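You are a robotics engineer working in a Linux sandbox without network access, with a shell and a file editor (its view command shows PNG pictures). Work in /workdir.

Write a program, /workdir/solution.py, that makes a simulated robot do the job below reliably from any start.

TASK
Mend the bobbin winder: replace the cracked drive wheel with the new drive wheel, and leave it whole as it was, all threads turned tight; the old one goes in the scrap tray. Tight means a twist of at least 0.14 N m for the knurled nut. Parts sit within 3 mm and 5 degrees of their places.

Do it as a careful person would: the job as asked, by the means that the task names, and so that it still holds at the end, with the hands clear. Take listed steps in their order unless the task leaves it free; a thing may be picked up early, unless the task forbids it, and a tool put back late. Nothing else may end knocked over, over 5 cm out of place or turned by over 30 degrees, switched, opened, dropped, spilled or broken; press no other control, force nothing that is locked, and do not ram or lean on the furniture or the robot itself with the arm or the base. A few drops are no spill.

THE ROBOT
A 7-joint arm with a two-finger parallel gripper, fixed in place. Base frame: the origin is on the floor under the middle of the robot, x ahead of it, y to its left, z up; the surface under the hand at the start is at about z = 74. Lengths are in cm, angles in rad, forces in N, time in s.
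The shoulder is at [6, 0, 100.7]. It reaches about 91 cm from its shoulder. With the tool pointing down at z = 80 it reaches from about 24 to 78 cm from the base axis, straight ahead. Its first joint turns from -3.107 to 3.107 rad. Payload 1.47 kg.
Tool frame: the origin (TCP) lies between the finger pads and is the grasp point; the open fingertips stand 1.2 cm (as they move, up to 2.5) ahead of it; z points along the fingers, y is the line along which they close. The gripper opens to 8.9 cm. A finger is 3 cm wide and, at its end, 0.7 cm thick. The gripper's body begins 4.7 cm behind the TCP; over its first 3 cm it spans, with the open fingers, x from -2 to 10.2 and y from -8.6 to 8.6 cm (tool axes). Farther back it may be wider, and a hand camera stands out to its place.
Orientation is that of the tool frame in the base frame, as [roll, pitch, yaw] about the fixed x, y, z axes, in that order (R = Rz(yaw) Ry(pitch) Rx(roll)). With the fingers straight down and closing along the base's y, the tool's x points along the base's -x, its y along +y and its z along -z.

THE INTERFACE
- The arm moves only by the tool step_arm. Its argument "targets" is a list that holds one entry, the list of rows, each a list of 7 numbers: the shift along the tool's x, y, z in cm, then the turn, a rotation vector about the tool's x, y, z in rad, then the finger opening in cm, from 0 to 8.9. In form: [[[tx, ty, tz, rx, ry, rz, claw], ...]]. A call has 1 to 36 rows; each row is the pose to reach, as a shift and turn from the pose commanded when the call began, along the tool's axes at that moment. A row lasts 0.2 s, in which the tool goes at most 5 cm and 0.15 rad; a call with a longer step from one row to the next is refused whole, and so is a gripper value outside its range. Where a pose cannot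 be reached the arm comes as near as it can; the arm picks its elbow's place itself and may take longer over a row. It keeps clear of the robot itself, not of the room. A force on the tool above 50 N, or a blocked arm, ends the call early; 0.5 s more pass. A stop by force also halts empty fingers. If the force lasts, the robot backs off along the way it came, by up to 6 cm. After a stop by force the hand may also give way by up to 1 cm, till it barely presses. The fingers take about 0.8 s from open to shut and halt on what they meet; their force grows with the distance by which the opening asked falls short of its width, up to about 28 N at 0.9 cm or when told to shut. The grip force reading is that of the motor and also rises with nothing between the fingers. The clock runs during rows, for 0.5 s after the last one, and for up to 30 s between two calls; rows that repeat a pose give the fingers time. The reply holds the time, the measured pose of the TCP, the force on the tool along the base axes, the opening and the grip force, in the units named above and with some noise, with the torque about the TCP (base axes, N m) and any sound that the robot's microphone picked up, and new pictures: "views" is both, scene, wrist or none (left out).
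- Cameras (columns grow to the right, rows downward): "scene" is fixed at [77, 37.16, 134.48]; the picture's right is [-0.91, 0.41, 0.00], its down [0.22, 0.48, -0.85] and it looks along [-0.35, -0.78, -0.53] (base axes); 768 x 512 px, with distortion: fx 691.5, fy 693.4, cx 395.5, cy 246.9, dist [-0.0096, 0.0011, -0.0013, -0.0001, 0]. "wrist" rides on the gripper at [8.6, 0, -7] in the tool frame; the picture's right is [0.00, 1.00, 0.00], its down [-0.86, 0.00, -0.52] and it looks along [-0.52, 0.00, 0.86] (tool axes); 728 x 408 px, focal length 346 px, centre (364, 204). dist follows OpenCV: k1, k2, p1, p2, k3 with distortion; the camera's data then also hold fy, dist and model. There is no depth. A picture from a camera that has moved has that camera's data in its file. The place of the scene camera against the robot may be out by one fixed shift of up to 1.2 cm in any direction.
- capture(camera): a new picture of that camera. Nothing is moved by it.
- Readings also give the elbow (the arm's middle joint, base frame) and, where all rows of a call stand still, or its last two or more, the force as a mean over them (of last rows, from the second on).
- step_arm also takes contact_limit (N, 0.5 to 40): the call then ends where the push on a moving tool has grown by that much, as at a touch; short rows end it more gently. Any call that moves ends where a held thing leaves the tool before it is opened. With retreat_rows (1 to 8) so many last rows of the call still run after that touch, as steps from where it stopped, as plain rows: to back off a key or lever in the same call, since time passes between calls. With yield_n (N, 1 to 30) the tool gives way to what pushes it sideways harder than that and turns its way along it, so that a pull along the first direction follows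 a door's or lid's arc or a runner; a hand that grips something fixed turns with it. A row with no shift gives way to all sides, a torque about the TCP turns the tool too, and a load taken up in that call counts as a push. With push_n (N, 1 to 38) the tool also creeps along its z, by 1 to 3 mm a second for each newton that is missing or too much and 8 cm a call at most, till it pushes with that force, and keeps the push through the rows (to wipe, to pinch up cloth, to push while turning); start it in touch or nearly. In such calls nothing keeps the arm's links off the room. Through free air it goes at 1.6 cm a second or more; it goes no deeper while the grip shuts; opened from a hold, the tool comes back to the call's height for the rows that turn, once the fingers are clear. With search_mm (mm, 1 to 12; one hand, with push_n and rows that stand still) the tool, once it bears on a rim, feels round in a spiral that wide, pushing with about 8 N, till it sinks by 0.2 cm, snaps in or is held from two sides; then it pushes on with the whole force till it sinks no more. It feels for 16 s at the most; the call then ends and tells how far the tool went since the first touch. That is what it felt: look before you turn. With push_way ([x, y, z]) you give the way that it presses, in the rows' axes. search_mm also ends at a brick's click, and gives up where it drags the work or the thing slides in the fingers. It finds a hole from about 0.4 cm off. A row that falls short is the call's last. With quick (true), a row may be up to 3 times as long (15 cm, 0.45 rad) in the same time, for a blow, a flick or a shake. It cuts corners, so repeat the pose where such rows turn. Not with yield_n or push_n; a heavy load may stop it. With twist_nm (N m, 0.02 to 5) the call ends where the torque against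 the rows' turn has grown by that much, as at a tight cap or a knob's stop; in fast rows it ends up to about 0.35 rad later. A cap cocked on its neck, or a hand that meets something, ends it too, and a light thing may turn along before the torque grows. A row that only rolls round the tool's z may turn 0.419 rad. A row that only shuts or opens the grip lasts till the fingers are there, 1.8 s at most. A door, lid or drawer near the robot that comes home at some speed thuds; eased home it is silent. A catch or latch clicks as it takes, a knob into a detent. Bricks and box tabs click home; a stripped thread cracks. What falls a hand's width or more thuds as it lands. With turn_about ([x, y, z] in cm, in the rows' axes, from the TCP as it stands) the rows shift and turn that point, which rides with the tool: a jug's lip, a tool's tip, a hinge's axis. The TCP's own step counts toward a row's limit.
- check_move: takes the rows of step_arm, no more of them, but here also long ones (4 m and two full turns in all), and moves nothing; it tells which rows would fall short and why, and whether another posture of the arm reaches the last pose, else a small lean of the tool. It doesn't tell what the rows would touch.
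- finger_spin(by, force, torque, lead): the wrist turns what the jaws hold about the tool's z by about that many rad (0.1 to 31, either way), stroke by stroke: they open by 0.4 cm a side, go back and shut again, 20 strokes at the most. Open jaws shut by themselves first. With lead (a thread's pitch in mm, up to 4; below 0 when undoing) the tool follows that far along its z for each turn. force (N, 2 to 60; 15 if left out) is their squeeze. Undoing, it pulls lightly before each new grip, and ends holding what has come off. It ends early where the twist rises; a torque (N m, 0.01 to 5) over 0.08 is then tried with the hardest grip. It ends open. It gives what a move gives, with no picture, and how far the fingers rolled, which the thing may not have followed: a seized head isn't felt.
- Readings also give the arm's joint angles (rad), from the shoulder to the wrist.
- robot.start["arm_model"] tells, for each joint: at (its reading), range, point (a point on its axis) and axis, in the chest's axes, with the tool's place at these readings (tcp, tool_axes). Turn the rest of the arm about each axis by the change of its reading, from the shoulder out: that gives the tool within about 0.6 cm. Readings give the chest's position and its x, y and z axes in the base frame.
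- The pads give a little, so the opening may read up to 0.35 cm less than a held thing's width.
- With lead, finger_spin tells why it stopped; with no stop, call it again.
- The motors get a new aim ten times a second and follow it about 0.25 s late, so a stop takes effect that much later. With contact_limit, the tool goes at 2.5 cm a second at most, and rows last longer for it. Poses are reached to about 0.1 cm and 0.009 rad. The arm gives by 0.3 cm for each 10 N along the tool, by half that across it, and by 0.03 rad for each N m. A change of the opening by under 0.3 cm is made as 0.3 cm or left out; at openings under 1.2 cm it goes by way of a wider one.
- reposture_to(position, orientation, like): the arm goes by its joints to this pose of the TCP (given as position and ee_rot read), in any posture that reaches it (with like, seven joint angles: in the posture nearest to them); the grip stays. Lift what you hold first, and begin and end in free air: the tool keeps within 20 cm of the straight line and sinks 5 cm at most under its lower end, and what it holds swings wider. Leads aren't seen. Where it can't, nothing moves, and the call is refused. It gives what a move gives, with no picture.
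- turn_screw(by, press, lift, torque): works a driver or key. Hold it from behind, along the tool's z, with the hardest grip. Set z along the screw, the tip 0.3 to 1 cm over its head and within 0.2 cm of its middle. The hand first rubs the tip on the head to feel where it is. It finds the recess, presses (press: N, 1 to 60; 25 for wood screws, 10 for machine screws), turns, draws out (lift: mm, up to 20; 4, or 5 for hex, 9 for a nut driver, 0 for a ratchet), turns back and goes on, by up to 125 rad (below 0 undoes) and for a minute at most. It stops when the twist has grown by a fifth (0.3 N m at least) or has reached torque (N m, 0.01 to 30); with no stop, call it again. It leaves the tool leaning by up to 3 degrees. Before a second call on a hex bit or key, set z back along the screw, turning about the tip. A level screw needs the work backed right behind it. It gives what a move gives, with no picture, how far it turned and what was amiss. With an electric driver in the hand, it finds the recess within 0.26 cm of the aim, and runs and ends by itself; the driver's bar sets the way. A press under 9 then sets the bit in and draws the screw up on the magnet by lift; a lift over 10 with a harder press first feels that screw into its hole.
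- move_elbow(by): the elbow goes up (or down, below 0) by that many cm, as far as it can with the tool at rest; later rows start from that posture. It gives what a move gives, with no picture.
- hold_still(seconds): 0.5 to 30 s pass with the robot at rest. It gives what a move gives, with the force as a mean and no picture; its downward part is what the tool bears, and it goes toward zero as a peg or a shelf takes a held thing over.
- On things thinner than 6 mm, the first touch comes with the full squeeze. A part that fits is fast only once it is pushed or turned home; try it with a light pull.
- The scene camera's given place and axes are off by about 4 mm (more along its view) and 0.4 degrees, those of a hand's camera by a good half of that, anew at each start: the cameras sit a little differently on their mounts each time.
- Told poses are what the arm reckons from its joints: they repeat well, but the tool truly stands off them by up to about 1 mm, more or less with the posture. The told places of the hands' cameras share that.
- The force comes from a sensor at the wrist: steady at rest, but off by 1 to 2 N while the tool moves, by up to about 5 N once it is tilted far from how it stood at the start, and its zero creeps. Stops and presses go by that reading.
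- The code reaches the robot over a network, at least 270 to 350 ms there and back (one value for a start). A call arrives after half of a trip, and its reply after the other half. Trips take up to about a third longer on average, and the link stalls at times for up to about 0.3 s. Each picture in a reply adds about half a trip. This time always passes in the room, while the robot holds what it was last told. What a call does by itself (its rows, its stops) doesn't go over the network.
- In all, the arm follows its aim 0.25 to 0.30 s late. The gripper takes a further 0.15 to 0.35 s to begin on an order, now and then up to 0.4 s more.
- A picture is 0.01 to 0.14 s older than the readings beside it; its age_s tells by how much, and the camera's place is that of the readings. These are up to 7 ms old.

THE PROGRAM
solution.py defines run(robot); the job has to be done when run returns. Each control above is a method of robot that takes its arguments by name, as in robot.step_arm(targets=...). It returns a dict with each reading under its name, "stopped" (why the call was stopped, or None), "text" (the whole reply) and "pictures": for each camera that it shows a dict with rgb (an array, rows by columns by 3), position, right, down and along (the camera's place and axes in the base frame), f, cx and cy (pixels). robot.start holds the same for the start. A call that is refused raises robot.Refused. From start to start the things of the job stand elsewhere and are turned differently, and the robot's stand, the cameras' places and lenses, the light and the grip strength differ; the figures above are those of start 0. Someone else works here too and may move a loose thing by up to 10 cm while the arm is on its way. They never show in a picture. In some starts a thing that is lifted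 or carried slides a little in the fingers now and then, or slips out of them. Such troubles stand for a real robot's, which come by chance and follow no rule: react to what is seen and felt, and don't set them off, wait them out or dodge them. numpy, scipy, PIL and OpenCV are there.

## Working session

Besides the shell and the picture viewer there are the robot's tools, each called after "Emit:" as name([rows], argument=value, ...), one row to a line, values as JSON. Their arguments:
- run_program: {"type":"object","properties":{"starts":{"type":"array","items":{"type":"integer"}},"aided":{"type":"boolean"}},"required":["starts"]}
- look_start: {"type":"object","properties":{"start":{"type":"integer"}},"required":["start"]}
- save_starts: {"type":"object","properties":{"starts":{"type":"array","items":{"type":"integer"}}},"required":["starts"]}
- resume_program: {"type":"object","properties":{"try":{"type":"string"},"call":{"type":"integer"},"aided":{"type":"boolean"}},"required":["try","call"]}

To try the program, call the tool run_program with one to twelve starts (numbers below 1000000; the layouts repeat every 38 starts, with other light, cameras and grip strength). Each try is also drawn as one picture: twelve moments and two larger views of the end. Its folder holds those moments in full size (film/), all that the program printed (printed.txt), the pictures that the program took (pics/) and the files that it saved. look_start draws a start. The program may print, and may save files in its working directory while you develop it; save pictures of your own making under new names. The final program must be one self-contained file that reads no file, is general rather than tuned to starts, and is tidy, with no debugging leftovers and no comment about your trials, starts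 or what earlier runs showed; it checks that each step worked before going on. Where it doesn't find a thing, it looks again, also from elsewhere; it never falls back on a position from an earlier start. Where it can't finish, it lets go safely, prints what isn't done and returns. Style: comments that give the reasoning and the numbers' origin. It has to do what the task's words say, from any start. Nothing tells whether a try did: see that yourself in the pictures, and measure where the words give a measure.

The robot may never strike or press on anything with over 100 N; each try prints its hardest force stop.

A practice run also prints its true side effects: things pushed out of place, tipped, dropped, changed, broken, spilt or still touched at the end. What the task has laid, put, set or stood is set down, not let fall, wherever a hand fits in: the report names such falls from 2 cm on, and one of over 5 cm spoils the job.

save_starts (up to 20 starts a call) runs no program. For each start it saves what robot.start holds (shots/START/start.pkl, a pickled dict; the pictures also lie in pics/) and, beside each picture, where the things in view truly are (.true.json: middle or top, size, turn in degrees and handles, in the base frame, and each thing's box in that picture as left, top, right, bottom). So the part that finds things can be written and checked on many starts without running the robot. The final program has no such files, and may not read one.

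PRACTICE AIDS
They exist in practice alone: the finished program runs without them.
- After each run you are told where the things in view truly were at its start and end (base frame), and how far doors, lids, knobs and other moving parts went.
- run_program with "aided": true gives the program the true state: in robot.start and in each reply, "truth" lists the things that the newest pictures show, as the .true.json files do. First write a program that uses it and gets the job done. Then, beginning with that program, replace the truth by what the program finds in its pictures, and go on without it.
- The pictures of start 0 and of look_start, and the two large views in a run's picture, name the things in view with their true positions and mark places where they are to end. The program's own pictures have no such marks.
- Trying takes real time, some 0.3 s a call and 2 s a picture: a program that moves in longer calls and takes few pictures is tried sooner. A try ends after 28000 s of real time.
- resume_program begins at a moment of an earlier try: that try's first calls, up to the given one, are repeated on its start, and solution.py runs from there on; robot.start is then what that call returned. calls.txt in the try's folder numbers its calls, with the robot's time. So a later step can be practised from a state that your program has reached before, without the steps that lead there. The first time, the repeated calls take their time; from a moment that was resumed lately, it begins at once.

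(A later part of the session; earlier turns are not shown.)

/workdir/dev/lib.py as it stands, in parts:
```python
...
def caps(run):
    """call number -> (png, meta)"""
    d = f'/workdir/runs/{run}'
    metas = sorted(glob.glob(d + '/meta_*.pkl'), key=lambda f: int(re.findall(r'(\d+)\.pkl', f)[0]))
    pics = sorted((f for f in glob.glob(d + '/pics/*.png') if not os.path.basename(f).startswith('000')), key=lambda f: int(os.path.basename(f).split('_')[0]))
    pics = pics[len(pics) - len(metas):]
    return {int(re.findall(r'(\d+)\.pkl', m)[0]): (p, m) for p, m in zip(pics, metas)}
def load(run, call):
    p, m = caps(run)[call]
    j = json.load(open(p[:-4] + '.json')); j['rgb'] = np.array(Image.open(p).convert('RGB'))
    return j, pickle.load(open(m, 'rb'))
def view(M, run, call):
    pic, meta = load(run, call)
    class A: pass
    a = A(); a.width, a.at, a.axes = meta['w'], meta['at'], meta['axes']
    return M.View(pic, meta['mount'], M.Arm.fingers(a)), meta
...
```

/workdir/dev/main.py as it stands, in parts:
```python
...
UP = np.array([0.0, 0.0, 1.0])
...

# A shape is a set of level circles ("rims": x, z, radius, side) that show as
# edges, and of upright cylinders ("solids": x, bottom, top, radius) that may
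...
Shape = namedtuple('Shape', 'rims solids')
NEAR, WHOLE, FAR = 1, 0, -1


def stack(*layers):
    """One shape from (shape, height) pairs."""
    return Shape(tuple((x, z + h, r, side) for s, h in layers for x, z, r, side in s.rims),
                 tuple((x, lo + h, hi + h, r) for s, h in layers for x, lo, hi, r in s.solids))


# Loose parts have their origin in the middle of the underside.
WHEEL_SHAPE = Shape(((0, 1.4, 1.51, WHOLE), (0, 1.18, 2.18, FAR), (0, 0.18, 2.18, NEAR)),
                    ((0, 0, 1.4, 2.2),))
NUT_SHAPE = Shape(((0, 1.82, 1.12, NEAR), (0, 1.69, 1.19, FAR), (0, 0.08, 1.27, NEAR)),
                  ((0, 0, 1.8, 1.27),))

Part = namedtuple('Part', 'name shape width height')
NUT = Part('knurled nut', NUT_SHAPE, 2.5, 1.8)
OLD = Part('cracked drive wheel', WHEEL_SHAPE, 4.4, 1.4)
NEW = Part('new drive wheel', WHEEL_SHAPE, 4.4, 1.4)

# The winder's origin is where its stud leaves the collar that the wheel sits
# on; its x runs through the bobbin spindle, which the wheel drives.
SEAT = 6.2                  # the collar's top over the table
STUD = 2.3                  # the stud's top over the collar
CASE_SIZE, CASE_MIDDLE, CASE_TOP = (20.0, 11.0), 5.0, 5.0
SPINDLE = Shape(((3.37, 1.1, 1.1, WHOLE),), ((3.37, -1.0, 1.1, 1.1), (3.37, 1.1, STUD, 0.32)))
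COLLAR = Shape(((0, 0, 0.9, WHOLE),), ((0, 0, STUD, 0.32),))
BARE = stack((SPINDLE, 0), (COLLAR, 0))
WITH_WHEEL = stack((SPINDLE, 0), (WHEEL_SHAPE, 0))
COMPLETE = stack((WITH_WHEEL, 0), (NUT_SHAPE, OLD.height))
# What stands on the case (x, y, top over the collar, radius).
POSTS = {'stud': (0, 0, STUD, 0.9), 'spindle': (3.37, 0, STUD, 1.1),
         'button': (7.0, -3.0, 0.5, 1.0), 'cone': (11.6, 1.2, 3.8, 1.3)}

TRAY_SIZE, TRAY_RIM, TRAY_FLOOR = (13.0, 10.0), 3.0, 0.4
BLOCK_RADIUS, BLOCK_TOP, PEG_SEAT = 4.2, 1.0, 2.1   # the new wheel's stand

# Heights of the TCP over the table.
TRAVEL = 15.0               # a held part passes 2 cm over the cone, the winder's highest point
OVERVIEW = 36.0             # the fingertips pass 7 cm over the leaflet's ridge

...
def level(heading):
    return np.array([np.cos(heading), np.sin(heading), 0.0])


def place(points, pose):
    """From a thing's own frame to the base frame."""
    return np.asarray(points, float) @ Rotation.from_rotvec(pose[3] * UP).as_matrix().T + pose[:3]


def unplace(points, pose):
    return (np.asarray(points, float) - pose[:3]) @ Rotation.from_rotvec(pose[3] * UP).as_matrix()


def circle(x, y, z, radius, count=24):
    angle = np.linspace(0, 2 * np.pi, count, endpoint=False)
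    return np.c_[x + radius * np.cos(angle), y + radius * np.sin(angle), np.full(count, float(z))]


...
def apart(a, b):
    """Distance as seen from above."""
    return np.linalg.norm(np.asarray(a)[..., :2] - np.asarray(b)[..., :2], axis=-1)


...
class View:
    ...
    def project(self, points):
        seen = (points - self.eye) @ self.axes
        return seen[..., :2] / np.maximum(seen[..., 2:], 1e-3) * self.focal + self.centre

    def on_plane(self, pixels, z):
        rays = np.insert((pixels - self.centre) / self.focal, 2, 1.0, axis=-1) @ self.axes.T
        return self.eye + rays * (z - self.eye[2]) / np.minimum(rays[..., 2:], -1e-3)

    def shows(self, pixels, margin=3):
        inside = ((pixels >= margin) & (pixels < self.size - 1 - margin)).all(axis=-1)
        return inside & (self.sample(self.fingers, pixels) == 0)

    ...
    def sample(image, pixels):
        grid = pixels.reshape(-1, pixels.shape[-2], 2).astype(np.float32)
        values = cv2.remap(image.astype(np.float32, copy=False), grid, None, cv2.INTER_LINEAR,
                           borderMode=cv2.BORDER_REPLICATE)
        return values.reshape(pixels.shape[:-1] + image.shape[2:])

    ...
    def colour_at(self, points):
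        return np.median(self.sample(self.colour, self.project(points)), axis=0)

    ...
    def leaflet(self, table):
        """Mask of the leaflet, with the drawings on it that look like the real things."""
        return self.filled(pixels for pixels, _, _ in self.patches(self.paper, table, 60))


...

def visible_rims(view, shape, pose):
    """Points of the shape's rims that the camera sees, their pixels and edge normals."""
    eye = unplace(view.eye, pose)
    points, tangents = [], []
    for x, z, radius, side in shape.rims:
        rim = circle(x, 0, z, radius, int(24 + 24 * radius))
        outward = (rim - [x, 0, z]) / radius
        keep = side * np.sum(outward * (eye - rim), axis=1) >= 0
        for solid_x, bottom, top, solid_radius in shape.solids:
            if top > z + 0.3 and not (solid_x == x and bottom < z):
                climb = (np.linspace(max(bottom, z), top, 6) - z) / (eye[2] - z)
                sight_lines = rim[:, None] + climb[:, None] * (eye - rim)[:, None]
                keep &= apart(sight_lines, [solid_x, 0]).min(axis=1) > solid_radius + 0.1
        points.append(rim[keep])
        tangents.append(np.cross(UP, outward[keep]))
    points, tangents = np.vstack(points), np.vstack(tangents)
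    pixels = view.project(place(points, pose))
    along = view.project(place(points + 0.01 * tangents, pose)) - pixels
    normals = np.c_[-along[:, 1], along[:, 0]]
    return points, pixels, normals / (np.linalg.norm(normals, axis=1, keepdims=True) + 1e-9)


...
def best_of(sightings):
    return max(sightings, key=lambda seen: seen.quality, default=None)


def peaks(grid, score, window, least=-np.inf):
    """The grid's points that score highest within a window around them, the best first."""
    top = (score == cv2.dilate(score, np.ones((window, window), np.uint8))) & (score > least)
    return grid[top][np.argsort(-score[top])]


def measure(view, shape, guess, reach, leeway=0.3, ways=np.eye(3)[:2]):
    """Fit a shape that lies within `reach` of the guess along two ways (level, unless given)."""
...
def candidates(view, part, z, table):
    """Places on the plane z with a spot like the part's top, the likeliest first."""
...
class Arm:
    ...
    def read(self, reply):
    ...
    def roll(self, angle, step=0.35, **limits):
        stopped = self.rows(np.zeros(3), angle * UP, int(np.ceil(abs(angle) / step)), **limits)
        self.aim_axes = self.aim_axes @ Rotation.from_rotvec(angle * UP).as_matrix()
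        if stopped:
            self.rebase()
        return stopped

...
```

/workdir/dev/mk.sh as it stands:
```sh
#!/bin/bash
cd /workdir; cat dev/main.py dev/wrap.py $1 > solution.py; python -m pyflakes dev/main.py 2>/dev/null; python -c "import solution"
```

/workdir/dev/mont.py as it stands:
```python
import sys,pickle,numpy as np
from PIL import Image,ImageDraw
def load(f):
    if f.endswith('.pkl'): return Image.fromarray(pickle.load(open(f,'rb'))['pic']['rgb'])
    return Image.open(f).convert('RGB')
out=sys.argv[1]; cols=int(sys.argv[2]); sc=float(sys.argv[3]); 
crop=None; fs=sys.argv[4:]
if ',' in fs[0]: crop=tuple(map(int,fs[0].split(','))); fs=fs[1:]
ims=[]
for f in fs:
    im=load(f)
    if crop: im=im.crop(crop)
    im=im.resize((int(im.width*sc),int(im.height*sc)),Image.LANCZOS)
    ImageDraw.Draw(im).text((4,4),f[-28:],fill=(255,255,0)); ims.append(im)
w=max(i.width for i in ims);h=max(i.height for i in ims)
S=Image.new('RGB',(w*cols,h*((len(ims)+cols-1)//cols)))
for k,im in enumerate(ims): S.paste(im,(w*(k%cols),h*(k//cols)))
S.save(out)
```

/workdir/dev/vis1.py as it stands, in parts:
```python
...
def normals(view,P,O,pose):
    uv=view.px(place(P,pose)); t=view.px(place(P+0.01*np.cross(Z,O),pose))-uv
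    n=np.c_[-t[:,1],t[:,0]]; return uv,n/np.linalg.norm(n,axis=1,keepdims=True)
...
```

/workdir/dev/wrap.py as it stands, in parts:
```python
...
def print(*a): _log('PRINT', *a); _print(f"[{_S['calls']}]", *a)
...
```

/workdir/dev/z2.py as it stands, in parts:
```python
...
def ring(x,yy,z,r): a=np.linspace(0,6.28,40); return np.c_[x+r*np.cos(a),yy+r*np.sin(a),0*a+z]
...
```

```bash
cd /workdir/runs && grep -n "retry fit_new" -A48 015_start101/log.txt | cut -c1-230; sed -n '/^11[0-9] /p;/^12[0-9] /p' 015_start101/joints.txt
```

```text
49: 91  292.3 retry fit_new_wheel
50- 91  292.3   find new
51- 94  299.1     part_in new [ 62.99 -19.6   76.26   0.  ] q0.99
52- 94  299.1   find = [ 62.99 -19.6   76.26   0.  ]   true [ 63.  -19.5  76.1] tilt 0
53- 94  299.1   pick new
54- 94  299.1     roomiest = 3.93
55- 98  304.7     measure wheel = [ 63.   -19.61  76.28  -0.  ] q0.93
56-100  309.2     measure wheel = [ 62.94 -19.63  76.22   0.  ] q0.98
57-107  321.2   line_up 3.10
58-107  321.2     sight_winder
59-110  324.9       measure BARE = [ 49.84 -28.76  80.31   3.93] q1.00
60-110  324.9     measure wheel = [ 49.8  -28.81  86.5   -0.  ] q0.97
61-110  324.9     in_hand = [ 49.8  -28.81  86.5 ]   true [ 49.9 -28.7  86.4] tilt 1
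62-112  326.9     measure wheel = [ 49.82 -28.77  83.45  -0.  ] q0.97
63-112  326.9     in_hand = [ 49.82 -28.77  83.45]   true [ 49.9 -28.7  83.4] tilt 1
64-112  326.9   line_up = [ 49.82 -28.77  83.45]
65-113  332.3   > step_arm [49.87, -28.73, 84.24] w 4.35 F [0.2, 0.5, 0.0] Tz 0.01 stopped in row 20: touch by as much as was asked; the commanded pose now lies on the r
66-114  332.3   measure wheel = [ 49.82 -28.76  81.59   0.  ] q0.90
67-114  332.3   in_hand = [ 49.82 -28.76  81.59]   true [ 49.9 -28.6  81.5] tilt 1
68-116  351.5   measure wheel = [ 49.7  -28.76  80.34   0.  ] q0.82
69-116  351.5   in_hand = [ 49.7  -28.76  80.34]   true [ 49.8 -28.6  80.2] tilt 1
70-117  354.5   sight_winder
71-118  356.0   PRINT Trying again: the place is out of reach.
72-118  356.0   free_hand
73-120  358.5   find new
74-120  358.5     overview [ 49.84 -28.76  80.3 ]
75-123  364.6       > reposture_to [35.86, -29.6, 110.13] w 8.85 F [-0.2, 0.9, 0.1] Tz 0.0 
76-124  364.6     part_in new [ 49.96 -28.81  80.32  -0.  ] q0.93
77-124  364.6   find = [ 49.96 -28.81  80.32  -0.  ]   true [ 49.8 -28.6  80.2] tilt 0
78-124  364.6   pick new
79-129  373.9     measure wheel = [ 49.73 -28.78  80.38  -0.  ] q0.93
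80-131  376.6     measure wheel = [ 49.77 -28.76  80.33  -0.  ] q0.96
81-136  386.4   line_up 3.10
82-136  386.4     sight_winder
83-139  388.8       measure WITH_WHEEL = [ 49.8  -28.68  80.24   3.93] q0.36
84-140  388.8       case_in = [ 47.42 -30.01  79.09   0.82]
85-140  388.8       overview [ 47.42 -30.01  79.09   0.82]
86-142  394.3         > reposture_to [33.32, -30.25, 110.09] w 4.35 F [0.3, 1.0, 0.1] Tz 0.01 
87-143  394.3       case_in = [ 46.19 -32.24  79.09   0.79]
88-143  394.3       measure WITH_WHEEL = [ 41.56 -37.82  80.29   0.79] q0.20
89-143  394.3       measure WITH_WHEEL = [ 49.97 -28.78  80.29   3.93] q0.38
90-143  394.3       overview [ 46.19 -32.24  79.09   0.79]
91-145  397.3         > reposture_to [32.19, -31.75, 110.06] w 4.35 F [-0.1, 0.9, -0.1] Tz 0.0 
92-146  397.3       case_in = [ 46.18 -32.26  79.09   0.79]
93-146  397.3       measure WITH_WHEEL = [ 41.62 -37.75  80.29   0.79] q0.21
94-146  397.3       measure WITH_WHEEL = [ 50.02 -28.84  80.29   3.9 ] q0.33
95-146  397.3       overview [ 49.84 -28.76  80.3    3.93]
96-148  400.7         > reposture_to [35.88, -29.62, 110.07] w 4.35 F [0.1, 1.0, -0.3] Tz 0.01 
97-149  400.7       case_in = [ 46.22 -32.24  79.09   0.78]
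111 step_arm [49.86, -28.77, 86.12] yaw 225 J [-0.97  0.33  0.42  1.97 -0.18  0.88  1.9 ] elbow [15.71, -10.31, 126.92]
113 step_arm [49.87, -28.73, 84.24] yaw 225 J [-0.99  0.37  0.44  1.98 -0.21  0.84  1.93] elbow [16.09, -11.3, 126.32]
115 step_arm [49.73, -28.72, 82.98] yaw 226 J [-0.95  0.37  0.39  2.02 -0.19  0.78  1.89] elbow [16.4, -11.19, 126.3]
117 step_arm [49.73, -28.72, 82.98] yaw 226 J [-0.95  0.37  0.39  2.02 -0.19  0.77  1.89] elbow [16.4, -11.1, 126.3]
118 step_arm [48.82, -29.3, 88.55] yaw 225 J [-0.96  0.27  0.39  1.96 -0.14  0.94  1.85] elbow [14.89, -9.2, 127.6]
119 step_arm [48.81, -29.31, 88.51] yaw 225 J [-0.96  0.28  0.39  1.96 -0.14  0.94  1.85] elbow [14.89, -9.2, 127.6]
120 step_arm [48.78, -29.29, 89.03] yaw 225 J [-0.96  0.26  0.39  1.96 -0.13  0.94  1.85] elbow [14.69, -8.89, 127.71]
121 step_arm [48.84, -29.33, 110.05] yaw 225 J [-0.92  0.17  0.36  1.46 -0.07  1.52  1.8 ] elbow [13.4, -6.6, 128.78]
122 step_arm [48.85, -29.38, 110.07] yaw 225 J [-0.92  0.17  0.36  1.46 -0.06  1.53  1.8 ] elbow [13.41, -6.7, 128.7]
123 reposture_to [35.86, -29.6, 110.13] yaw 183 J [-0.84 -0.19  0.05  1.86  0.01  1.47  2.29] elbow [5.9, 0.51, 130.49]
125 step_arm [35.82, -29.59, 110.11] yaw 225 J [-0.77 -0.19 -0.01  1.86 -0.    1.48  1.58] elbow [5.69, 0.2, 130.51]
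126 step_arm [50.03, -28.76, 110.05] yaw 225 J [-0.65  0.18  0.08  1.43 -0.02  1.53  1.79] elbow [14.61, -6.01, 128.51]
127 step_arm [49.81, -28.78, 89.0] yaw 225 J [-0.62  0.26  0.05  1.94 -0.01  0.94  1.78] elbow [16.41, -7.2, 127.59]
128 step_arm [49.82, -28.76, 89.01] yaw 225 J [-0.62  0.26  0.05  1.94 -0.02  0.94  1.79] elbow [16.39, -7.11, 127.69]
```

```bash
cd /workdir/runs && grep "retry fit_new" -A30 015_start110/log.txt | cut -c1-230; echo; grep "not where" -B8 -A10 015_start112/log.txt | cut -c1-200;  echo; grep "not where" -B8 -A34 015_start113/log.txt | cut -c1-200; echo; grep slipped -B6 -A14 015_start47/log.txt | cut -c1-200; grep "find = .*" 015_start{105,110,115}/log.txt | head -12
```

```text
 92  292.3 retry fit_new_wheel
 92  292.3   find new
 93  297.2     > step_arm [72.59, -27.65, 83.35] w 8.88 F [0.3, -0.8, 0.2] Tz 0.02  out of reach, approached as far as the arm can: row 13 (row 13: the arm is stretched; short by 1.4 cm and 0.0 rad)
 93  297.2   PRINT Trying again: the place is out of reach.
 93  297.2   free_hand
 94  298.5   find new
 95  299.5     > step_arm [72.61, -27.49, 83.14] w 8.88 F [0.5, -0.6, -0.3] Tz 0.01  out of reach, approached as far as the arm can: row 1 (row 1: the arm is stretched; short by 1.2 cm and 0.0 rad)
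 95  299.5   PRINT Trying again: the place is out of reach.
 95  299.5   free_hand
 96  300.8   find new
 97  302.0     > step_arm [72.78, -27.34, 83.13] w 8.88 F [0.1, -0.5, 0.0] Tz 0.01  out of reach, approached as far as the arm can: row 1 (row 1: the arm is stretched; short by 1.0 cm and 0.0 rad)
 97  302.0   PRINT Trying again: the place is out of reach.
 97  302.0   free_hand
 98  303.3   find new
 99  304.4     > step_arm [72.84, -27.18, 83.15] w 8.88 F [0.3, -0.4, 0.0] Tz 0.01  out of reach, approached as far as the arm can: row 1 (row 1: the arm is stretched; short by 0.9 cm and 0.0 rad)
102  306.9     part_in new [ 72.09 -27.33  76.34   0.  ] q0.98
102  306.9   find = [ 72.09 -27.33  76.34   0.  ]   true [ 72.  -27.3  76.1] tilt 0
102  306.9   pick new
102  306.9     roomiest = 7.33
106  315.7     measure wheel = [ 72.11 -27.27  76.32  -0.  ] q0.99
108  318.1     measure wheel = [ 72.14 -27.26  76.3    0.  ] q1.00
115  329.6   line_up 3.10
115  329.6     sight_winder
119  337.1       measure BARE = [ 60.56 -32.21  80.41   3.93] q1.00
119  337.1     measure wheel = [ 60.64 -32.27  86.45   0.  ] q0.86
119  337.1     in_hand = [ 60.64 -32.27  86.45]   true [ 60.6 -32.2  86.3] tilt 1
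121  339.4     measure wheel = [ 60.61 -32.09  83.57   0.  ] q0.84
121  339.4     in_hand = [ 60.61 -32.09  83.57]   true [ 60.5 -32.   83.4] tilt 1
123  341.9     measure wheel = [ 60.49 -32.22  83.43   0.  ] q0.83
123  341.9     in_hand = [ 60.49 -32.22  83.43]   true [ 60.4 -32.2  83.3] tilt 1
125  343.4     measure wheel = [ 60.5  -32.23  83.44   0.  ] q0.83

123  347.2 retry fit_nut
123  347.2   find knurled
128  354.3     part_in knurled [ 51.86 -21.36  74.19  -0.  ] q0.97
128  354.3   find = [ 51.86 -21.36  74.19  -0.  ]   true [ 51.8 -21.4  74. ] tilt 0
128  354.3   pick knurled
128  354.3     roomiest = 3.95
132  359.5     measure nut = [ 51.81 -21.39  74.35  -0.  ] q0.99
134  364.4     measure nut = [ 51.57 -20.88  74.35  -0.  ] q0.01
134  364.4   PRINT Trying again: the knurled nut is not where it was.
134  364.4   free_hand
136  367.8   find knurled
140  371.8     part_in knurled [ 45.98 -24.14  74.44   0.  ] q0.97
140  371.8   find = [ 45.98 -24.14  74.44   0.  ]   true [ 46.  -24.1  74. ] tilt 0
140  371.8   pick knurled
140  371.8     roomiest = 3.95
144  377.6     measure nut = [ 45.98 -24.14  74.18   0.  ] q0.97
146  382.6     measure nut = [ 45.94 -24.18  74.07  -0.  ] q0.95
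150  390.3   line_up 3.10
150  390.3     sight_winder

117  345.5 retry fit_nut
117  345.5   find knurled
122  352.3     part_in knurled [ 57.45 -22.86  74.15  -0.  ] q0.96
122  352.3   find = [ 57.45 -22.86  74.15  -0.  ]   true [ 57.4 -22.8  74. ] tilt 0
122  352.3   pick knurled
122  352.3     roomiest = 3.94
126  357.8     measure nut = [ 57.47 -22.87  74.18  -0.  ] q0.97
128  363.0     measure nut = [ 57.54 -23.41  74.18  -0.  ] q0.01
128  363.0   PRINT Trying again: the knurled nut is not where it was.
128  363.0   free_hand
130  366.5   find knurled
134  370.7     part_in knurled [ 60.19 -28.95  74.17   0.  ] q0.97
134  370.7   find = [ 60.19 -28.95  74.17   0.  ]   true [ 60.2 -28.9  74. ] tilt 0
134  370.7   pick knurled
134  370.7     roomiest = 9.96
138  377.6     measure nut = [ 60.29 -28.95  73.89   0.  ] q0.91
140  382.8     measure nut = [ 60.24 -28.96  73.88   0.  ] q0.87
147  394.7   line_up 3.10
147  394.7     sight_winder
151  399.9       measure WITH_WHEEL = [ 49.81 -35.77  80.37   3.94] q0.98
151  399.9     measure nut = [ 49.76 -35.82  86.4   -0.  ] q0.98
151  399.9     in_hand = [ 49.76 -35.82  86.4 ]   true [ 49.7 -35.8  86.4] tilt 0
153  401.8     measure nut = [ 49.87 -35.78  83.43  -0.  ] q0.98
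153  401.8     in_hand = [ 49.87 -35.78  83.43]   true [ 49.8 -35.8  83.5] tilt 0
155  403.7     measure nut = [ 49.77 -35.76  83.45   0.  ] q1.00
155  403.7     in_hand = [ 49.77 -35.76  83.45]   true [ 49.7 -35.8  83.5] tilt 0
155  403.7   line_up = [ 49.77 -35.76  83.45]
156  408.2   > step_arm [49.78, -35.72, 84.99] w 2.48 F [-0.3, -0.2, 0.7] Tz 0.0 stopped in row 15: touch by as much as was asked; the commanded pose now lies on the r
157  408.2   measure nut = [ 50.06 -35.54  81.37  -0.  ] q0.57
157  408.2   PRINT Trying again: the knurled nut sits askew in the fingers.
157  408.2   free_hand
157  408.2     park
157  408.2       roomiest = 3.94
159  412.3       set_down 74.02
161  421.3         > step_arm [57.37, -22.84, 76.66] w 2.48 F [-0.4, 0.2, 0.7] Tz 0.0 stopped in row 14: touch by as much as was asked; the commanded pose now lies on the r
164  426.4   find knurled
168  430.8     part_in knurled [ 57.18 -23.15  74.16  -0.  ] q0.96
168  430.8   find = [ 57.18 -23.15  74.16  -0.  ]   true [ 57.2 -23.1  74. ] tilt 0
168  430.8   pick knurled
168  430.8     roomiest = 3.94
172  436.3     measure nut = [ 57.18 -23.17  74.23  -0.  ] q0.99
174  441.4     measure nut = [ 57.18 -23.08  73.95   0.  ] q0.91
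181  453.2   line_up 3.10

123  347.4     roomiest = 4.19
127  353.1     measure nut = [ 62.89 -24.36  74.42  -0.  ] q0.99
129  358.0     measure nut = [ 62.92 -24.34  74.08  -0.  ] q0.99
135  368.3   line_up 3.10
135  368.3     sight_winder
136  370.2       > step_arm [62.97, -24.28, 89.1] w 0.0 F [0.1, 0.4, 0.2] Tz -0.03 stopped in row 4: the held thing left the tool; the commanded pose is now the measured one heard: thud
136  370.2   PRINT Trying again: the knurled nut slipped out of the fingers.
136  370.2   free_hand
137  372.5   find knurled
137  372.5     overview [ 60.4  -39.31  80.33]
140  378.9       > reposture_to [46.34, -39.52, 110.02] w 8.89 F [0.1, 0.3, 0.3] Tz -0.02 
141  378.9     part_in knurled [ 60.21 -28.19  74.12   0.  ] q0.94
141  378.9   find = [ 60.21 -28.19  74.12   0.  ]   true [ 60.1 -28.2  74. ] tilt 0
141  378.9   pick knurled
141  378.9     roomiest = 8.12
146  390.3     measure nut = [ 60.06 -28.15  74.49   0.  ] q0.99
148  395.2     measure nut = [ 60.08 -28.28  73.97  -0.  ] q0.79
152  403.3   line_up 3.10
152  403.3     sight_winder
156  410.2       measure WITH_WHEEL = [ 60.43 -39.32  80.34   3.93] q1.00
156  410.2     measure nut = [ 60.18 -39.57  86.73   0.  ] q0.95
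015_start105/log.txt: 61  246.5   find = [ 48.21 -18.15  74.13   0.  ]   true [ 48.1 -18.2  74. ] tilt 0
015_start105/log.txt: 91  297.8   find = [ 41.28 -51.67  74.66   0.  ]   true [ 41.2 -51.7  74.4] tilt 0
015_start105/log.txt: 94  304.8   find = [ 64.43 -19.27  76.21   0.  ]   true [ 64.3 -19.4  76.1] tilt 0
015_start105/log.txt:122  351.3   find = [ 48.22 -18.17  74.16   0.  ]   true [ 48.1 -18.2  74. ] tilt 0
015_start110/log.txt: 62  245.2   find = [ 55.14 -18.3   75.13  -0.18]   true [ 55.2 -18.1  74. ] tilt 0
015_start110/log.txt: 92  292.3   find = [ 42.72 -48.5   74.71  -0.  ]   true [ 42.6 -48.4  74.4] tilt 0
015_start110/log.txt:102  306.9   find = [ 72.09 -27.33  76.34   0.  ]   true [ 72.  -27.3  76.1] tilt 0
015_start110/log.txt:136  362.3   find = [ 55.36 -18.1   74.26  -0.  ]   true [ 55.2 -18.1  74. ] tilt 0
015_start115/log.txt: 61  237.1   find = [ 51.32 -27.85  74.14   0.  ]   true [ 51.3 -27.9  74. ] tilt 0
015_start115/log.txt: 91  284.6   find = [ 42.36 -59.91  74.64   0.  ]   true [ 42.3 -60.   74.4] tilt 0
015_start115/log.txt: 94  291.2   find = [ 63.9  -22.87  76.24   0.  ]   true [ 63.9 -22.9  76.1] tilt 0
015_start115/log.txt:127  342.9   find = [ 51.27 -27.87  74.14  -0.  ]   true [ 51.3 -27.9  74. ] tilt 0
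```

```bash
cd /workdir && python dev/lib.py /tmp/a.png 3 2 230,150,500,380 015_start113:155,157 015_start101:112,114,116 015_start110:123 && python - <<'EOF'
import sys; sys.path.insert(0,'dev')
import lib,numpy as np
for c in (155,157):
    p,m=lib.load('015_start113',c); print(m['at'],m['truth']['knurled nut'])
for c in (112,114,116):
    p,m=lib.load('015_start101',c); print(m['at'],m['axes'].round(3).tolist(),m['truth']['new drive wheel'])
EOF
cat > solution.py <<'EOF'
def run(robot):
    print(robot.start['text'])
    r=robot.step_arm(targets=[[[0.0]*7]*4],push_n=10,search_mm=4); print(r['text'])
    r=robot.step_arm(targets=[[[0.0]*6+[5.8]]*2]); print(r['text'])
    r=robot.step_arm(targets=[[[0,0,-2.0*k,0,0,0,5.8] for k in (1,2,3)]]); print(r['text'])
    r=robot.step_arm(targets=[[[0.0]*6+[5.8]]*4]); print(r['text'])
EOF
```

```text
[ 49.85 -35.67  86.11] {'name': 'knurled nut', 'centre': [49.7, -35.8, 84.4], 'size': [2.6, 2.5, 1.8], 'yaw': 81.0, 'tilt': 0, 'foot_top_z': [83.5, 85.3]}
[ 49.78 -35.72  84.99] {'name': 'knurled nut', 'centre': [49.5, -36.0, 83.4], 'size': [2.6, 2.5, 1.8], 'yaw': 82.0, 'tilt': 6, 'foot_top_z': [82.3, 84.5]}
[ 49.86 -28.77  86.12] [[-0.707, -0.707, -0.002], [-0.707, 0.707, -0.005], [0.005, -0.002, -1.0]] {'name': 'new drive wheel', 'centre': [49.9, -28.7, 84.1], 'size': [4.4, 4.4, 1.4], 'yaw': -52.0, 'tilt': 1, 'foot_top_z': [83.3, 84.8]}
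[ 49.87 -28.73  84.24] [[-0.707, -0.707, -0.004], [-0.707, 0.707, -0.003], [0.005, 0.001, -1.0]] {'name': 'new drive wheel', 'centre': [49.9, -28.6, 82.2], 'size': [4.4, 4.4, 1.4], 'yaw': -52.0, 'tilt': 1, 'foot_top_z': [81.5, 82.9]}
[ 49.73 -28.72  82.98] [[-0.698, -0.716, 0.017], [-0.716, 0.698, -0.004], [-0.009, -0.015, -1.0]] {'name': 'new drive wheel', 'centre': [49.8, -28.6, 80.9], 'size': [4.4, 4.4, 1.4], 'yaw': -51.0, 'tilt': 1, 'foot_top_z': [80.2, 81.7]}
```

View /tmp/a.png

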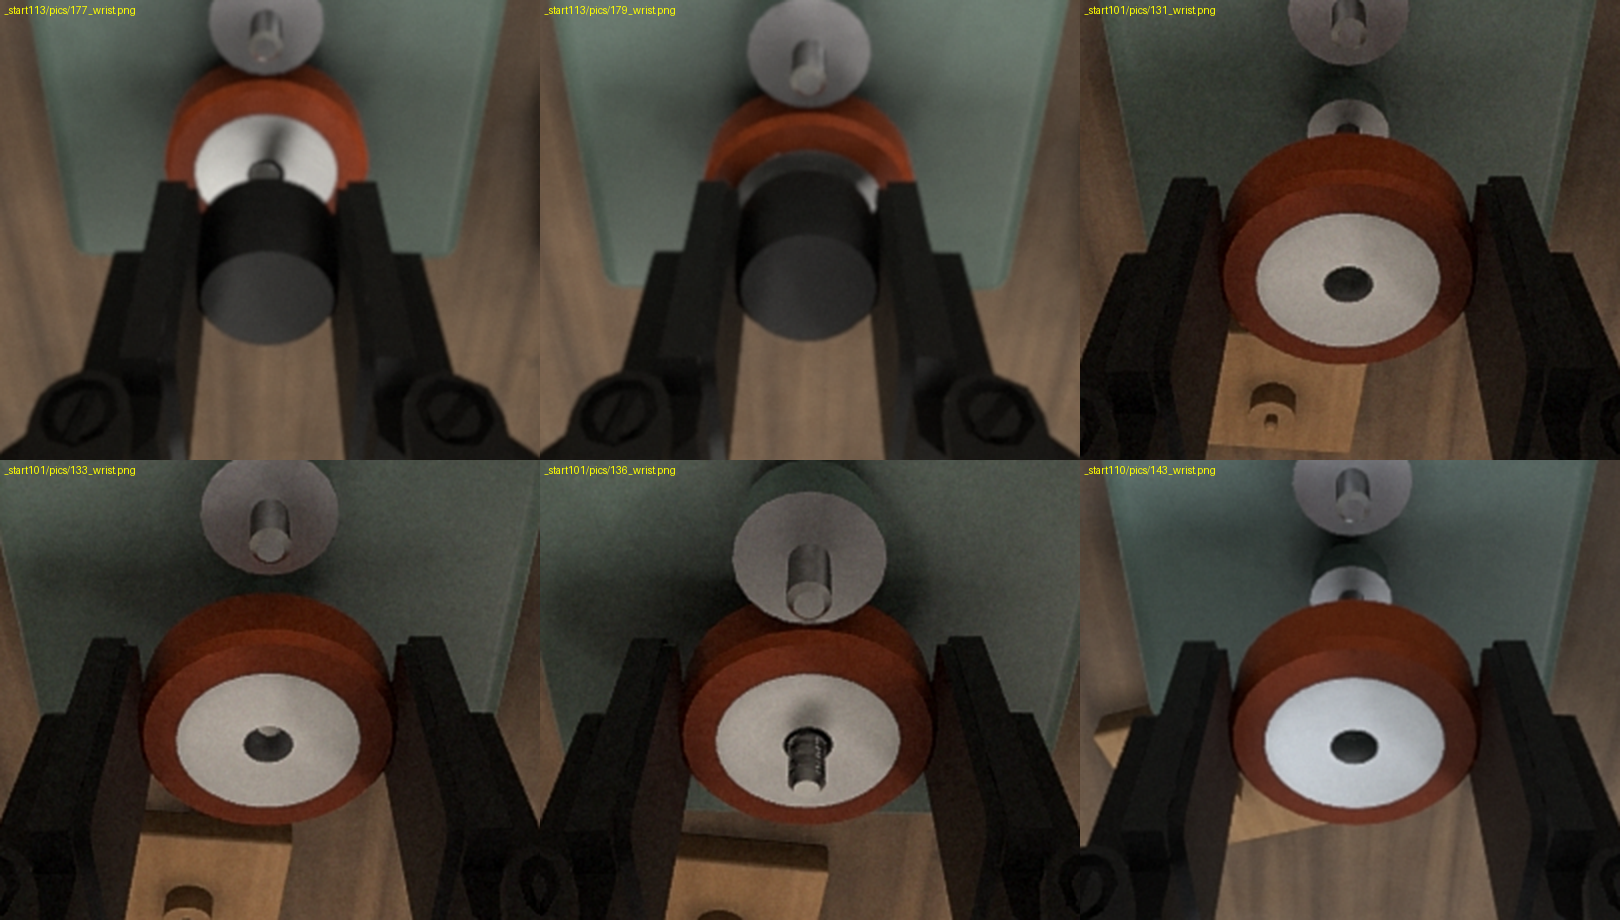

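Emit:
resume_program(try="015_start101", call=114, aided=true)

```text
start 101: the program ran to its end; ended at 357 s after 4 calls; force stops 0; side effects: none; picture: runs/016_start101/film.png
truly, at the start (base frame, cm): new drive wheel middle [63.0, -19.5, 76.8], turned -52.0 degrees; knurled nut middle [49.9, -28.6, 82.5], turned -135.0 degrees; cracked drive wheel middle [49.9, -28.6, 80.9], turned -135.0 degrees; winder scrap top [36.4, -48.4, 74.4], turned -144.0 degrees; scrap tray middle [36.4, -48.4, 75.5], turned -144.0 degrees; bobbin winder middle [46.3, -32.2, 79.0], turned -135.0 degrees
truly, at the end (base frame, cm): new drive wheel middle [49.8, -28.6, 80.9], turned -51.0 degrees; knurled nut middle [44.5, -14.8, 74.9], turned 76.0 degrees; cracked drive wheel middle [36.4, -48.4, 75.1], turned -145.0 degrees; winder scrap top [36.4, -48.4, 74.4], turned -144.0 degrees; bobbin winder middle [46.3, -32.1, 79.0], turned -135.0 degrees; peg block middle [63.1, -19.6, 75.3], turned -142.0 degrees; scrap tray middle [36.4, -48.4, 75.5], turned -144.0 degrees; leaflet middle [62.9, -56.5, 87.3], turned -125.0 degrees
taken
time: 351.3
position: [49.73, -28.66, 82.96]
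ee_rot: [-3.131, 0.009, -2.339]
contact_force: [10.9, 9.3, 6.1]
mean force: [-0.28, 1.42, 7.54]
ft_torque: [0.03, -0.08, -0.01]
grip_width: 4.35
finger_force: 28.2
joint angles: [-0.956, 0.372, 0.396, 2.016, -0.192, 0.778, 1.89]
elbow: [16.39, -11.19, 126.18]
joints allow a turn about the tool's z of: [1.222, -5.411]
the tool went since the first touch: [-0.15, 0.07, -0.01]
chest position: [0.04, 0.03, 100.7]
chest axes: [[1.0, 0.0, -0.0002], [0.0, 1.0, -0.0003], [0.0002, 0.0003, 1.0]]
time: 353.7
position: [49.73, -28.66, 82.96]
ee_rot: [-3.131, 0.009, -2.341]
contact_force: [0.1, 0.9, 0.3]
mean force: [0.29, 1.16, 0.41]
ft_torque: [-0.13, 0.02, 0.01]
grip_width: 5.76
finger_force: 0.1
joint angles: [-0.951, 0.372, 0.391, 2.016, -0.188, 0.778, 1.888]
elbow: [16.39, -11.19, 126.18]
joints allow a turn about the tool's z of: [1.222, -5.411]
chest position: [0.02, 0.01, 100.7]
chest axes: [[1.0, 0.0, 0.0], [0.0, 1.0, 0.0], [0.0, 0.0, 1.0]]
time: 355.2
position: [48.78, -29.32, 88.49]
ee_rot: [-3.133, -0.003, -2.348]
contact_force: [-0.1, 1.0, 0.1]
ft_torque: [-0.14, -0.01, 0.0]
grip_width: 5.76
finger_force: 0.0
joint angles: [-0.967, 0.265, 0.393, 1.979, -0.133, 0.913, 1.843]
elbow: [14.7, -9.02, 127.69]
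joints allow a turn about the tool's z of: [1.222, -5.411]
chest position: [0.02, 0.01, 100.7]
chest axes: [[1.0, 0.0, 0.0], [0.0, 1.0, 0.0], [0.0, 0.0, 1.0]]
time: 356.9
position: [48.79, -29.33, 88.46]
ee_rot: [-3.135, -0.003, -2.349]
contact_force: [0.1, 0.9, 0.2]
mean force: [0.03, 0.92, 0.18]
ft_torque: [-0.13, 0.01, 0.0]
grip_width: 5.76
finger_force: 0.0
joint angles: [-0.965, 0.265, 0.391, 1.979, -0.133, 0.913, 1.843]
elbow: [14.7, -9.02, 127.69]
joints allow a turn about the tool's z of: [1.222, -5.411]
chest position: [0.02, 0.01, 100.7]
chest axes: [[1.0, 0.0, 0.0], [0.0, 1.0, 0.0], [0.0, 0.0, 1.0]]
```

```bash
cd /workdir && cp dev/main.py dev/main_v2.py && python - <<'EOF'
s=open('dev/main.py').read()
def rep(a,b,n=1):
    global s
    assert s.count(a)==n,(a,s.count(a)); s=s.replace(a,b)
def between(a,b,new):
    global s
    i=s.index(a); j=s.index(b,i); s=s[:i]+new+s[j:]
between("# A shape is a set of level circles","Part = namedtuple",'''NEAR, WHOLE, FAR = 1, 0, -1


class Standing(namedtuple('Standing', 'rims solids')):
    """Level circles that show as edges, and upright cylinders that may hide them.

    A rim is (x, z, radius, side), a solid (x, bottom, top, radius). Of a
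    cylinder's outline the camera sees the near half of the lower rim and the
    far half of the upper one; the rims lie a chamfer off the faces.
    """

    def outline(self, eye):
        """Points and tangents of the edges that are seen from `eye`."""
        points, tangents = [], []
        for x, z, radius, side in self.rims:
            rim = circle(x, 0, z, radius, int(24 + 24 * radius))
            outward = (rim - [x, 0, z]) / radius
            keep = side * np.sum(outward * (eye - rim), axis=1) >= 0
            for solid_x, bottom, top, solid_radius in self.solids:
                if top > z + 0.3 and not (solid_x == x and bottom < z):
                    climb = (np.linspace(max(bottom, z), top, 6) - z) / (eye[2] - z)
                    sight_lines = rim[:, None] + climb[:, None] * (eye - rim)[:, None]
                    keep &= apart(sight_lines, [solid_x, 0]).min(axis=1) > solid_radius + 0.1
            points.append(rim[keep])
            tangents.append(np.cross(UP, outward[keep]))
        return np.vstack(points), np.vstack(tangents)


class Lying(namedtuple('Lying', 'radius length')):
    """A cylinder on its side, along x."""

    def outline(self, eye):
        """Half of each rim (the far half, if that end's face is in sight) and the two flanks."""
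        axis, middle = level(0), self.radius * UP
        outward = np.roll(circle(0, 0, 0, 1, 54), 1, axis=1)
        facing = outward @ (eye - middle) > self.radius
        points, tangents = [], []
        for end in (-1, 1):
            arc = outward[facing != (end * eye[0] > self.length / 2)]
            points.append(middle + end * self.length / 2 * axis + self.radius * arc)
            tangents.append(np.cross(axis, arc))
        run = np.linspace(-0.4, 0.4, 11)[:, None] * self.length * axis
        for flank in outward[facing != np.roll(facing, 1)]:
            points.append(middle + self.radius * flank + run)
            tangents.append(np.broadcast_to(axis, run.shape))
        return np.vstack(points), np.vstack(tangents)


def stack(*layers):
    """One standing shape from (shape, height) pairs."""
    return Standing(tuple((x, z + h, r, side) for s, h in layers for x, z, r, side in s.rims),
                    tuple((x, lo + h, hi + h, r) for s, h in layers for x, lo, hi, r in s.solids))


# Loose parts have their origin in the middle of the underside.
WHEEL_SHAPE = Standing(((0, 1.4, 1.51, WHOLE), (0, 1.18, 2.18, FAR), (0, 0.18, 2.18, NEAR)),
                       ((0, 0, 1.4, 2.2),))
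NUT_SHAPE = Standing(((0, 1.82, 1.12, NEAR), (0, 1.69, 1.19, FAR), (0, 0.08, 1.27, NEAR)),
                     ((0, 0, 1.8, 1.27),))

''')
rep("OLD = Part(","TOPPLED = Part('knurled nut', Lying(1.24, 1.7), 2.5, 2.5)\nOLD = Part(")
rep("SPINDLE = Shape(","SPINDLE = Standing(")
rep("COLLAR = Shape(","COLLAR = Standing(")
between("def visible_rims","    pixels = view.project(place(points, pose))",'''def visible_rims(view, shape, pose):
    """Points of the shape's edges that the camera sees, their pixels and normals."""
    points, tangents = shape.outline(unplace(view.eye, pose))
''')
open('dev/main.py','w').write(s)
EOF
cat > /tmp/t.py <<'EOF'
import sys,time; sys.path.insert(0,'/workdir/dev')
import lib, main as M, numpy as np, cv2
from PIL import Image
np.set_printoptions(precision=2,suppress=True,linewidth=200)
data=[('014_start109',c) for c in (59,68,71)]+[('014_start105',c) for c in (170,175,182,185,190,193)]
vs=[lib.view(M,r,c) for r,c in data]
for rad,ln in ((1.24,1.7),(1.24,1.6),(1.2,1.7),(1.27,1.65),(1.24,1.8),(1.2,1.6)):
    sh=M.Lying(rad,ln); qs=[]
    for (v,meta) in vs:
        t=np.array(meta['truth']['knurled nut']['centre'])-1.25*M.UP+.08*M.UP
        s=M.best_of(M.measure(v,sh,np.r_[t,h],0.9,leeway=.05) for h in np.arange(12)*np.pi/12); qs.append(s.quality)
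        if (rad,ln)==(1.24,1.7):
            u=M.measure(v,M.NUT_SHAPE,np.r_[t,0],0.9,leeway=.05)
            print(s.pose[:3]-t,np.degrees(s.pose[3]).round(),round(s.quality,2),'standing',round(u.quality,2),v.colour_at(M.circle(*s.pose[:2],s.pose[2]+1.25,.5)), 'cand',[round(float(M.apart(p,t)),1) for p in M.candidates(v,M.NUT,t[2],74.07)[:8]])
    print(rad,ln,np.array(qs))
EOF
python /tmp/t.py
```

```text
[ 0.17 -0.21 -0.  ] 81.0 0.89 standing 0.64 [-0.2   0.23 -0.32] cand [11.1, 2.2, 16.3, 15.2, 20.6, 23.2, 39.1, 57.3]
[ 0.2  -0.22 -0.  ] 79.0 0.79 standing 0.6 [-0.18  0.23 -0.31] cand [13.3, 16.5, 21.4, 16.9, 15.4, 3.5, 23.8, 10.4]
[-0.29 -0.16 -0.  ] 84.0 0.88 standing 0.51 [-0.19  0.22 -0.51] cand [11.7, 15.5, 17.0, 23.7, 10.4, 7.7, 2.5, 20.9]
[ 0.47  0.02 -0.53] 144.0 1.0 standing 0.61 [-0.18  0.2  -0.75] cand [9.8, 0.2, 4.7, 17.7, 36.6, 32.5, 24.0, 12.9]
[0.11 0.05 0.11] 148.0 0.78 standing 0.38 [-0.16  0.16 -1.04] cand [9.5, 3.4, 0.2, 25.5, 8.8, 6.0, 4.2, 7.4]
[0.1  0.06 0.01] 145.0 0.8 standing 0.33 [-0.17  0.2  -0.72] cand [2.5, 11.0, 14.8, 6.5, 14.5, 19.3, 16.1, 25.1]
[ 0.25  0.07 -0.25] 143.0 0.97 standing 0.56 [-0.18  0.19 -0.83] cand [9.8, 0.3, 18.0, 4.9, 24.2, 33.0, 39.7, 36.3]
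[ 0.18  0.06 -0.1 ] 145.0 0.93 standing 0.49 [-0.18  0.21 -0.53] cand [0.3, 5.0, 14.4, 14.7, 15.1, 21.2, 27.1, 53.1]
[ 0.53  0.02 -0.44] 144.0 1.0 standing 0.69 [-0.2   0.18 -0.91] cand [0.5, 9.6, 32.5, 17.5, 4.4, 24.0, 23.4, 28.6]
1.24 1.7 [0.89 0.79 0.88 1.   0.78 0.8  0.97 0.93 1.  ]
1.24 1.6 [0.89 0.78 0.84 1.   0.82 0.74 1.   1.   1.  ]
1.2 1.7 [0.79 0.78 0.84 1.   0.75 0.83 1.   0.99 1.  ]
1.27 1.65 [0.88 0.79 0.87 1.   0.82 0.71 1.   0.93 0.97]
1.24 1.8 [0.87 0.83 0.87 1.   0.76 0.86 0.95 0.84 1.  ]
1.2 1.6 [0.8  0.78 0.87 1.   0.68 0.82 1.   1.   1.  ]
```

```bash
cd /workdir && cat > /tmp/t.py <<'EOF'
import sys,time,glob,os,pickle; sys.path.insert(0,'/workdir/dev')
import lib, main as M, numpy as np, cv2
from multiprocessing import Pool
np.set_printoptions(precision=2,suppress=True,linewidth=200)
def cand2(view,z,table,h=1.4,ring=(1.9,2.7)):
    cell=.2; run=np.arange(-40,40,cell)
    middle=view.on_plane(view.centre,z+h)
    grid=middle+np.dstack([*np.meshgrid(run,run),np.zeros((len(run),len(run)))])
    px=view.project(grid); red,blue,light=np.moveaxis(view.colour,2,0)
    m=(red>-.27)&(red<-.08)&(blue>.08)&(light<.1)|(light<-1.3)&(red<0.1)&(red>-.3)
    plan=view.sample(m,px)
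    r=np.hypot(*np.mgrid[-15:16,-15:16])*cell
    a,b=r<1.2,(r>ring[0])&(r<ring[1])
    sc=cv2.filter2D(plan,-1,a/a.sum()-b/b.sum())
    sc[~view.shows(px,8)|(view.sample(view.leaflet(table),px)>0)]=0
    return M.peaks(grid,sc,15,.15)-h*M.UP, np.sort(sc[(sc==cv2.dilate(sc,np.ones((15,15),np.uint8)))&(sc>.15)])[::-1]
def one(a):
    run,c=a; v,meta=lib.view(M,run,c); t=meta['truth'].get('knurled nut')
    if meta['cam']!='wrist' or not t or meta['w']<3: return
    p=np.array(t['centre'])-(1.25 if t['tilt']>45 else .9)*M.UP
    if p[2]>80.5 or meta['at'][2]<87: return
    px=v.project(M.circle(*t['centre'],1.8))
    if not v.shows(px,5).all(): return
    out=[]
    c2,sc=cand2(v,p[2],74.1)
    for cs in (M.candidates(v,M.NUT,p[2],74.1),c2):
        d=M.apart(cs,p) if len(cs) else np.array([99]); out+= [int(d.argmin()),d.min()]
    return (run,c,t['tilt'],round(meta['at'][2]),*out, sc[out[2]] if len(sc) else 0, len(sc))
jobs=[(os.path.basename(d),c) for d in sorted(glob.glob('/workdir/runs/01[45]*')) for c in lib.caps(os.path.basename(d))]
with Pool(8) as P: R=[r for r in P.map(one,jobs) if r]
print(len(R))
for r in R:
    if r[4]>4 or r[5]>.9 or r[6]>1 or r[7]>.8 or r[2]>45: print(r[:4],np.array(r[4:]))
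print(np.percentile([r[8] for r in R],[0,5,50]))
EOF
nproc; time python /tmp/t.py
```

```text
2
161
('014_start101', 87, 0, 110) [ 5.    0.61  0.    0.19  0.97 19.  ]
('014_start105', 170, 90, 110) [1.   0.28 0.   0.2  0.93 5.  ]
('014_start105', 175, 90, 89) [2.   0.37 0.   0.52 0.78 5.  ]
('014_start105', 182, 90, 90) [0.   2.67 0.   0.38 0.9  2.  ]
('014_start105', 185, 90, 110) [1.   0.31 0.   0.17 0.89 8.  ]
('014_start105', 187, 90, 110) [ 1.    0.41  0.    0.25  0.91 10.  ]
('014_start105', 190, 90, 110) [0.   0.29 0.   0.32 0.92 3.  ]
('014_start105', 193, 90, 110) [0.   0.59 0.   0.07 0.95 4.  ]
('014_start109', 59, 90, 110) [1.   2.24 0.   0.42 0.97 6.  ]
('014_start109', 68, 90, 110) [15.    0.22  0.    0.62  0.94  9.  ]
('014_start109', 71, 90, 110) [6.   2.41 0.   0.43 0.96 8.  ]
('015_start101', 143, 0, 110) [ 5.    0.42  0.    0.21  0.97 12.  ]
('015_start101', 146, 0, 110) [ 5.    0.48  0.    0.23  0.98 14.  ]
('015_start101', 149, 0, 110) [5.   0.54 0.   0.19 0.99 6.  ]
('015_start101', 152, 0, 110) [ 5.    0.47  0.    0.2   0.98 11.  ]
('015_start101', 155, 0, 110) [5.   0.54 0.   0.19 0.98 7.  ]
('015_start101', 179, 0, 110) [7.   0.41 0.   0.26 0.98 7.  ]
[0.78 0.93 0.99]
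real	0m16.115s
user	0m28.162s
sys	0m2.112s
```

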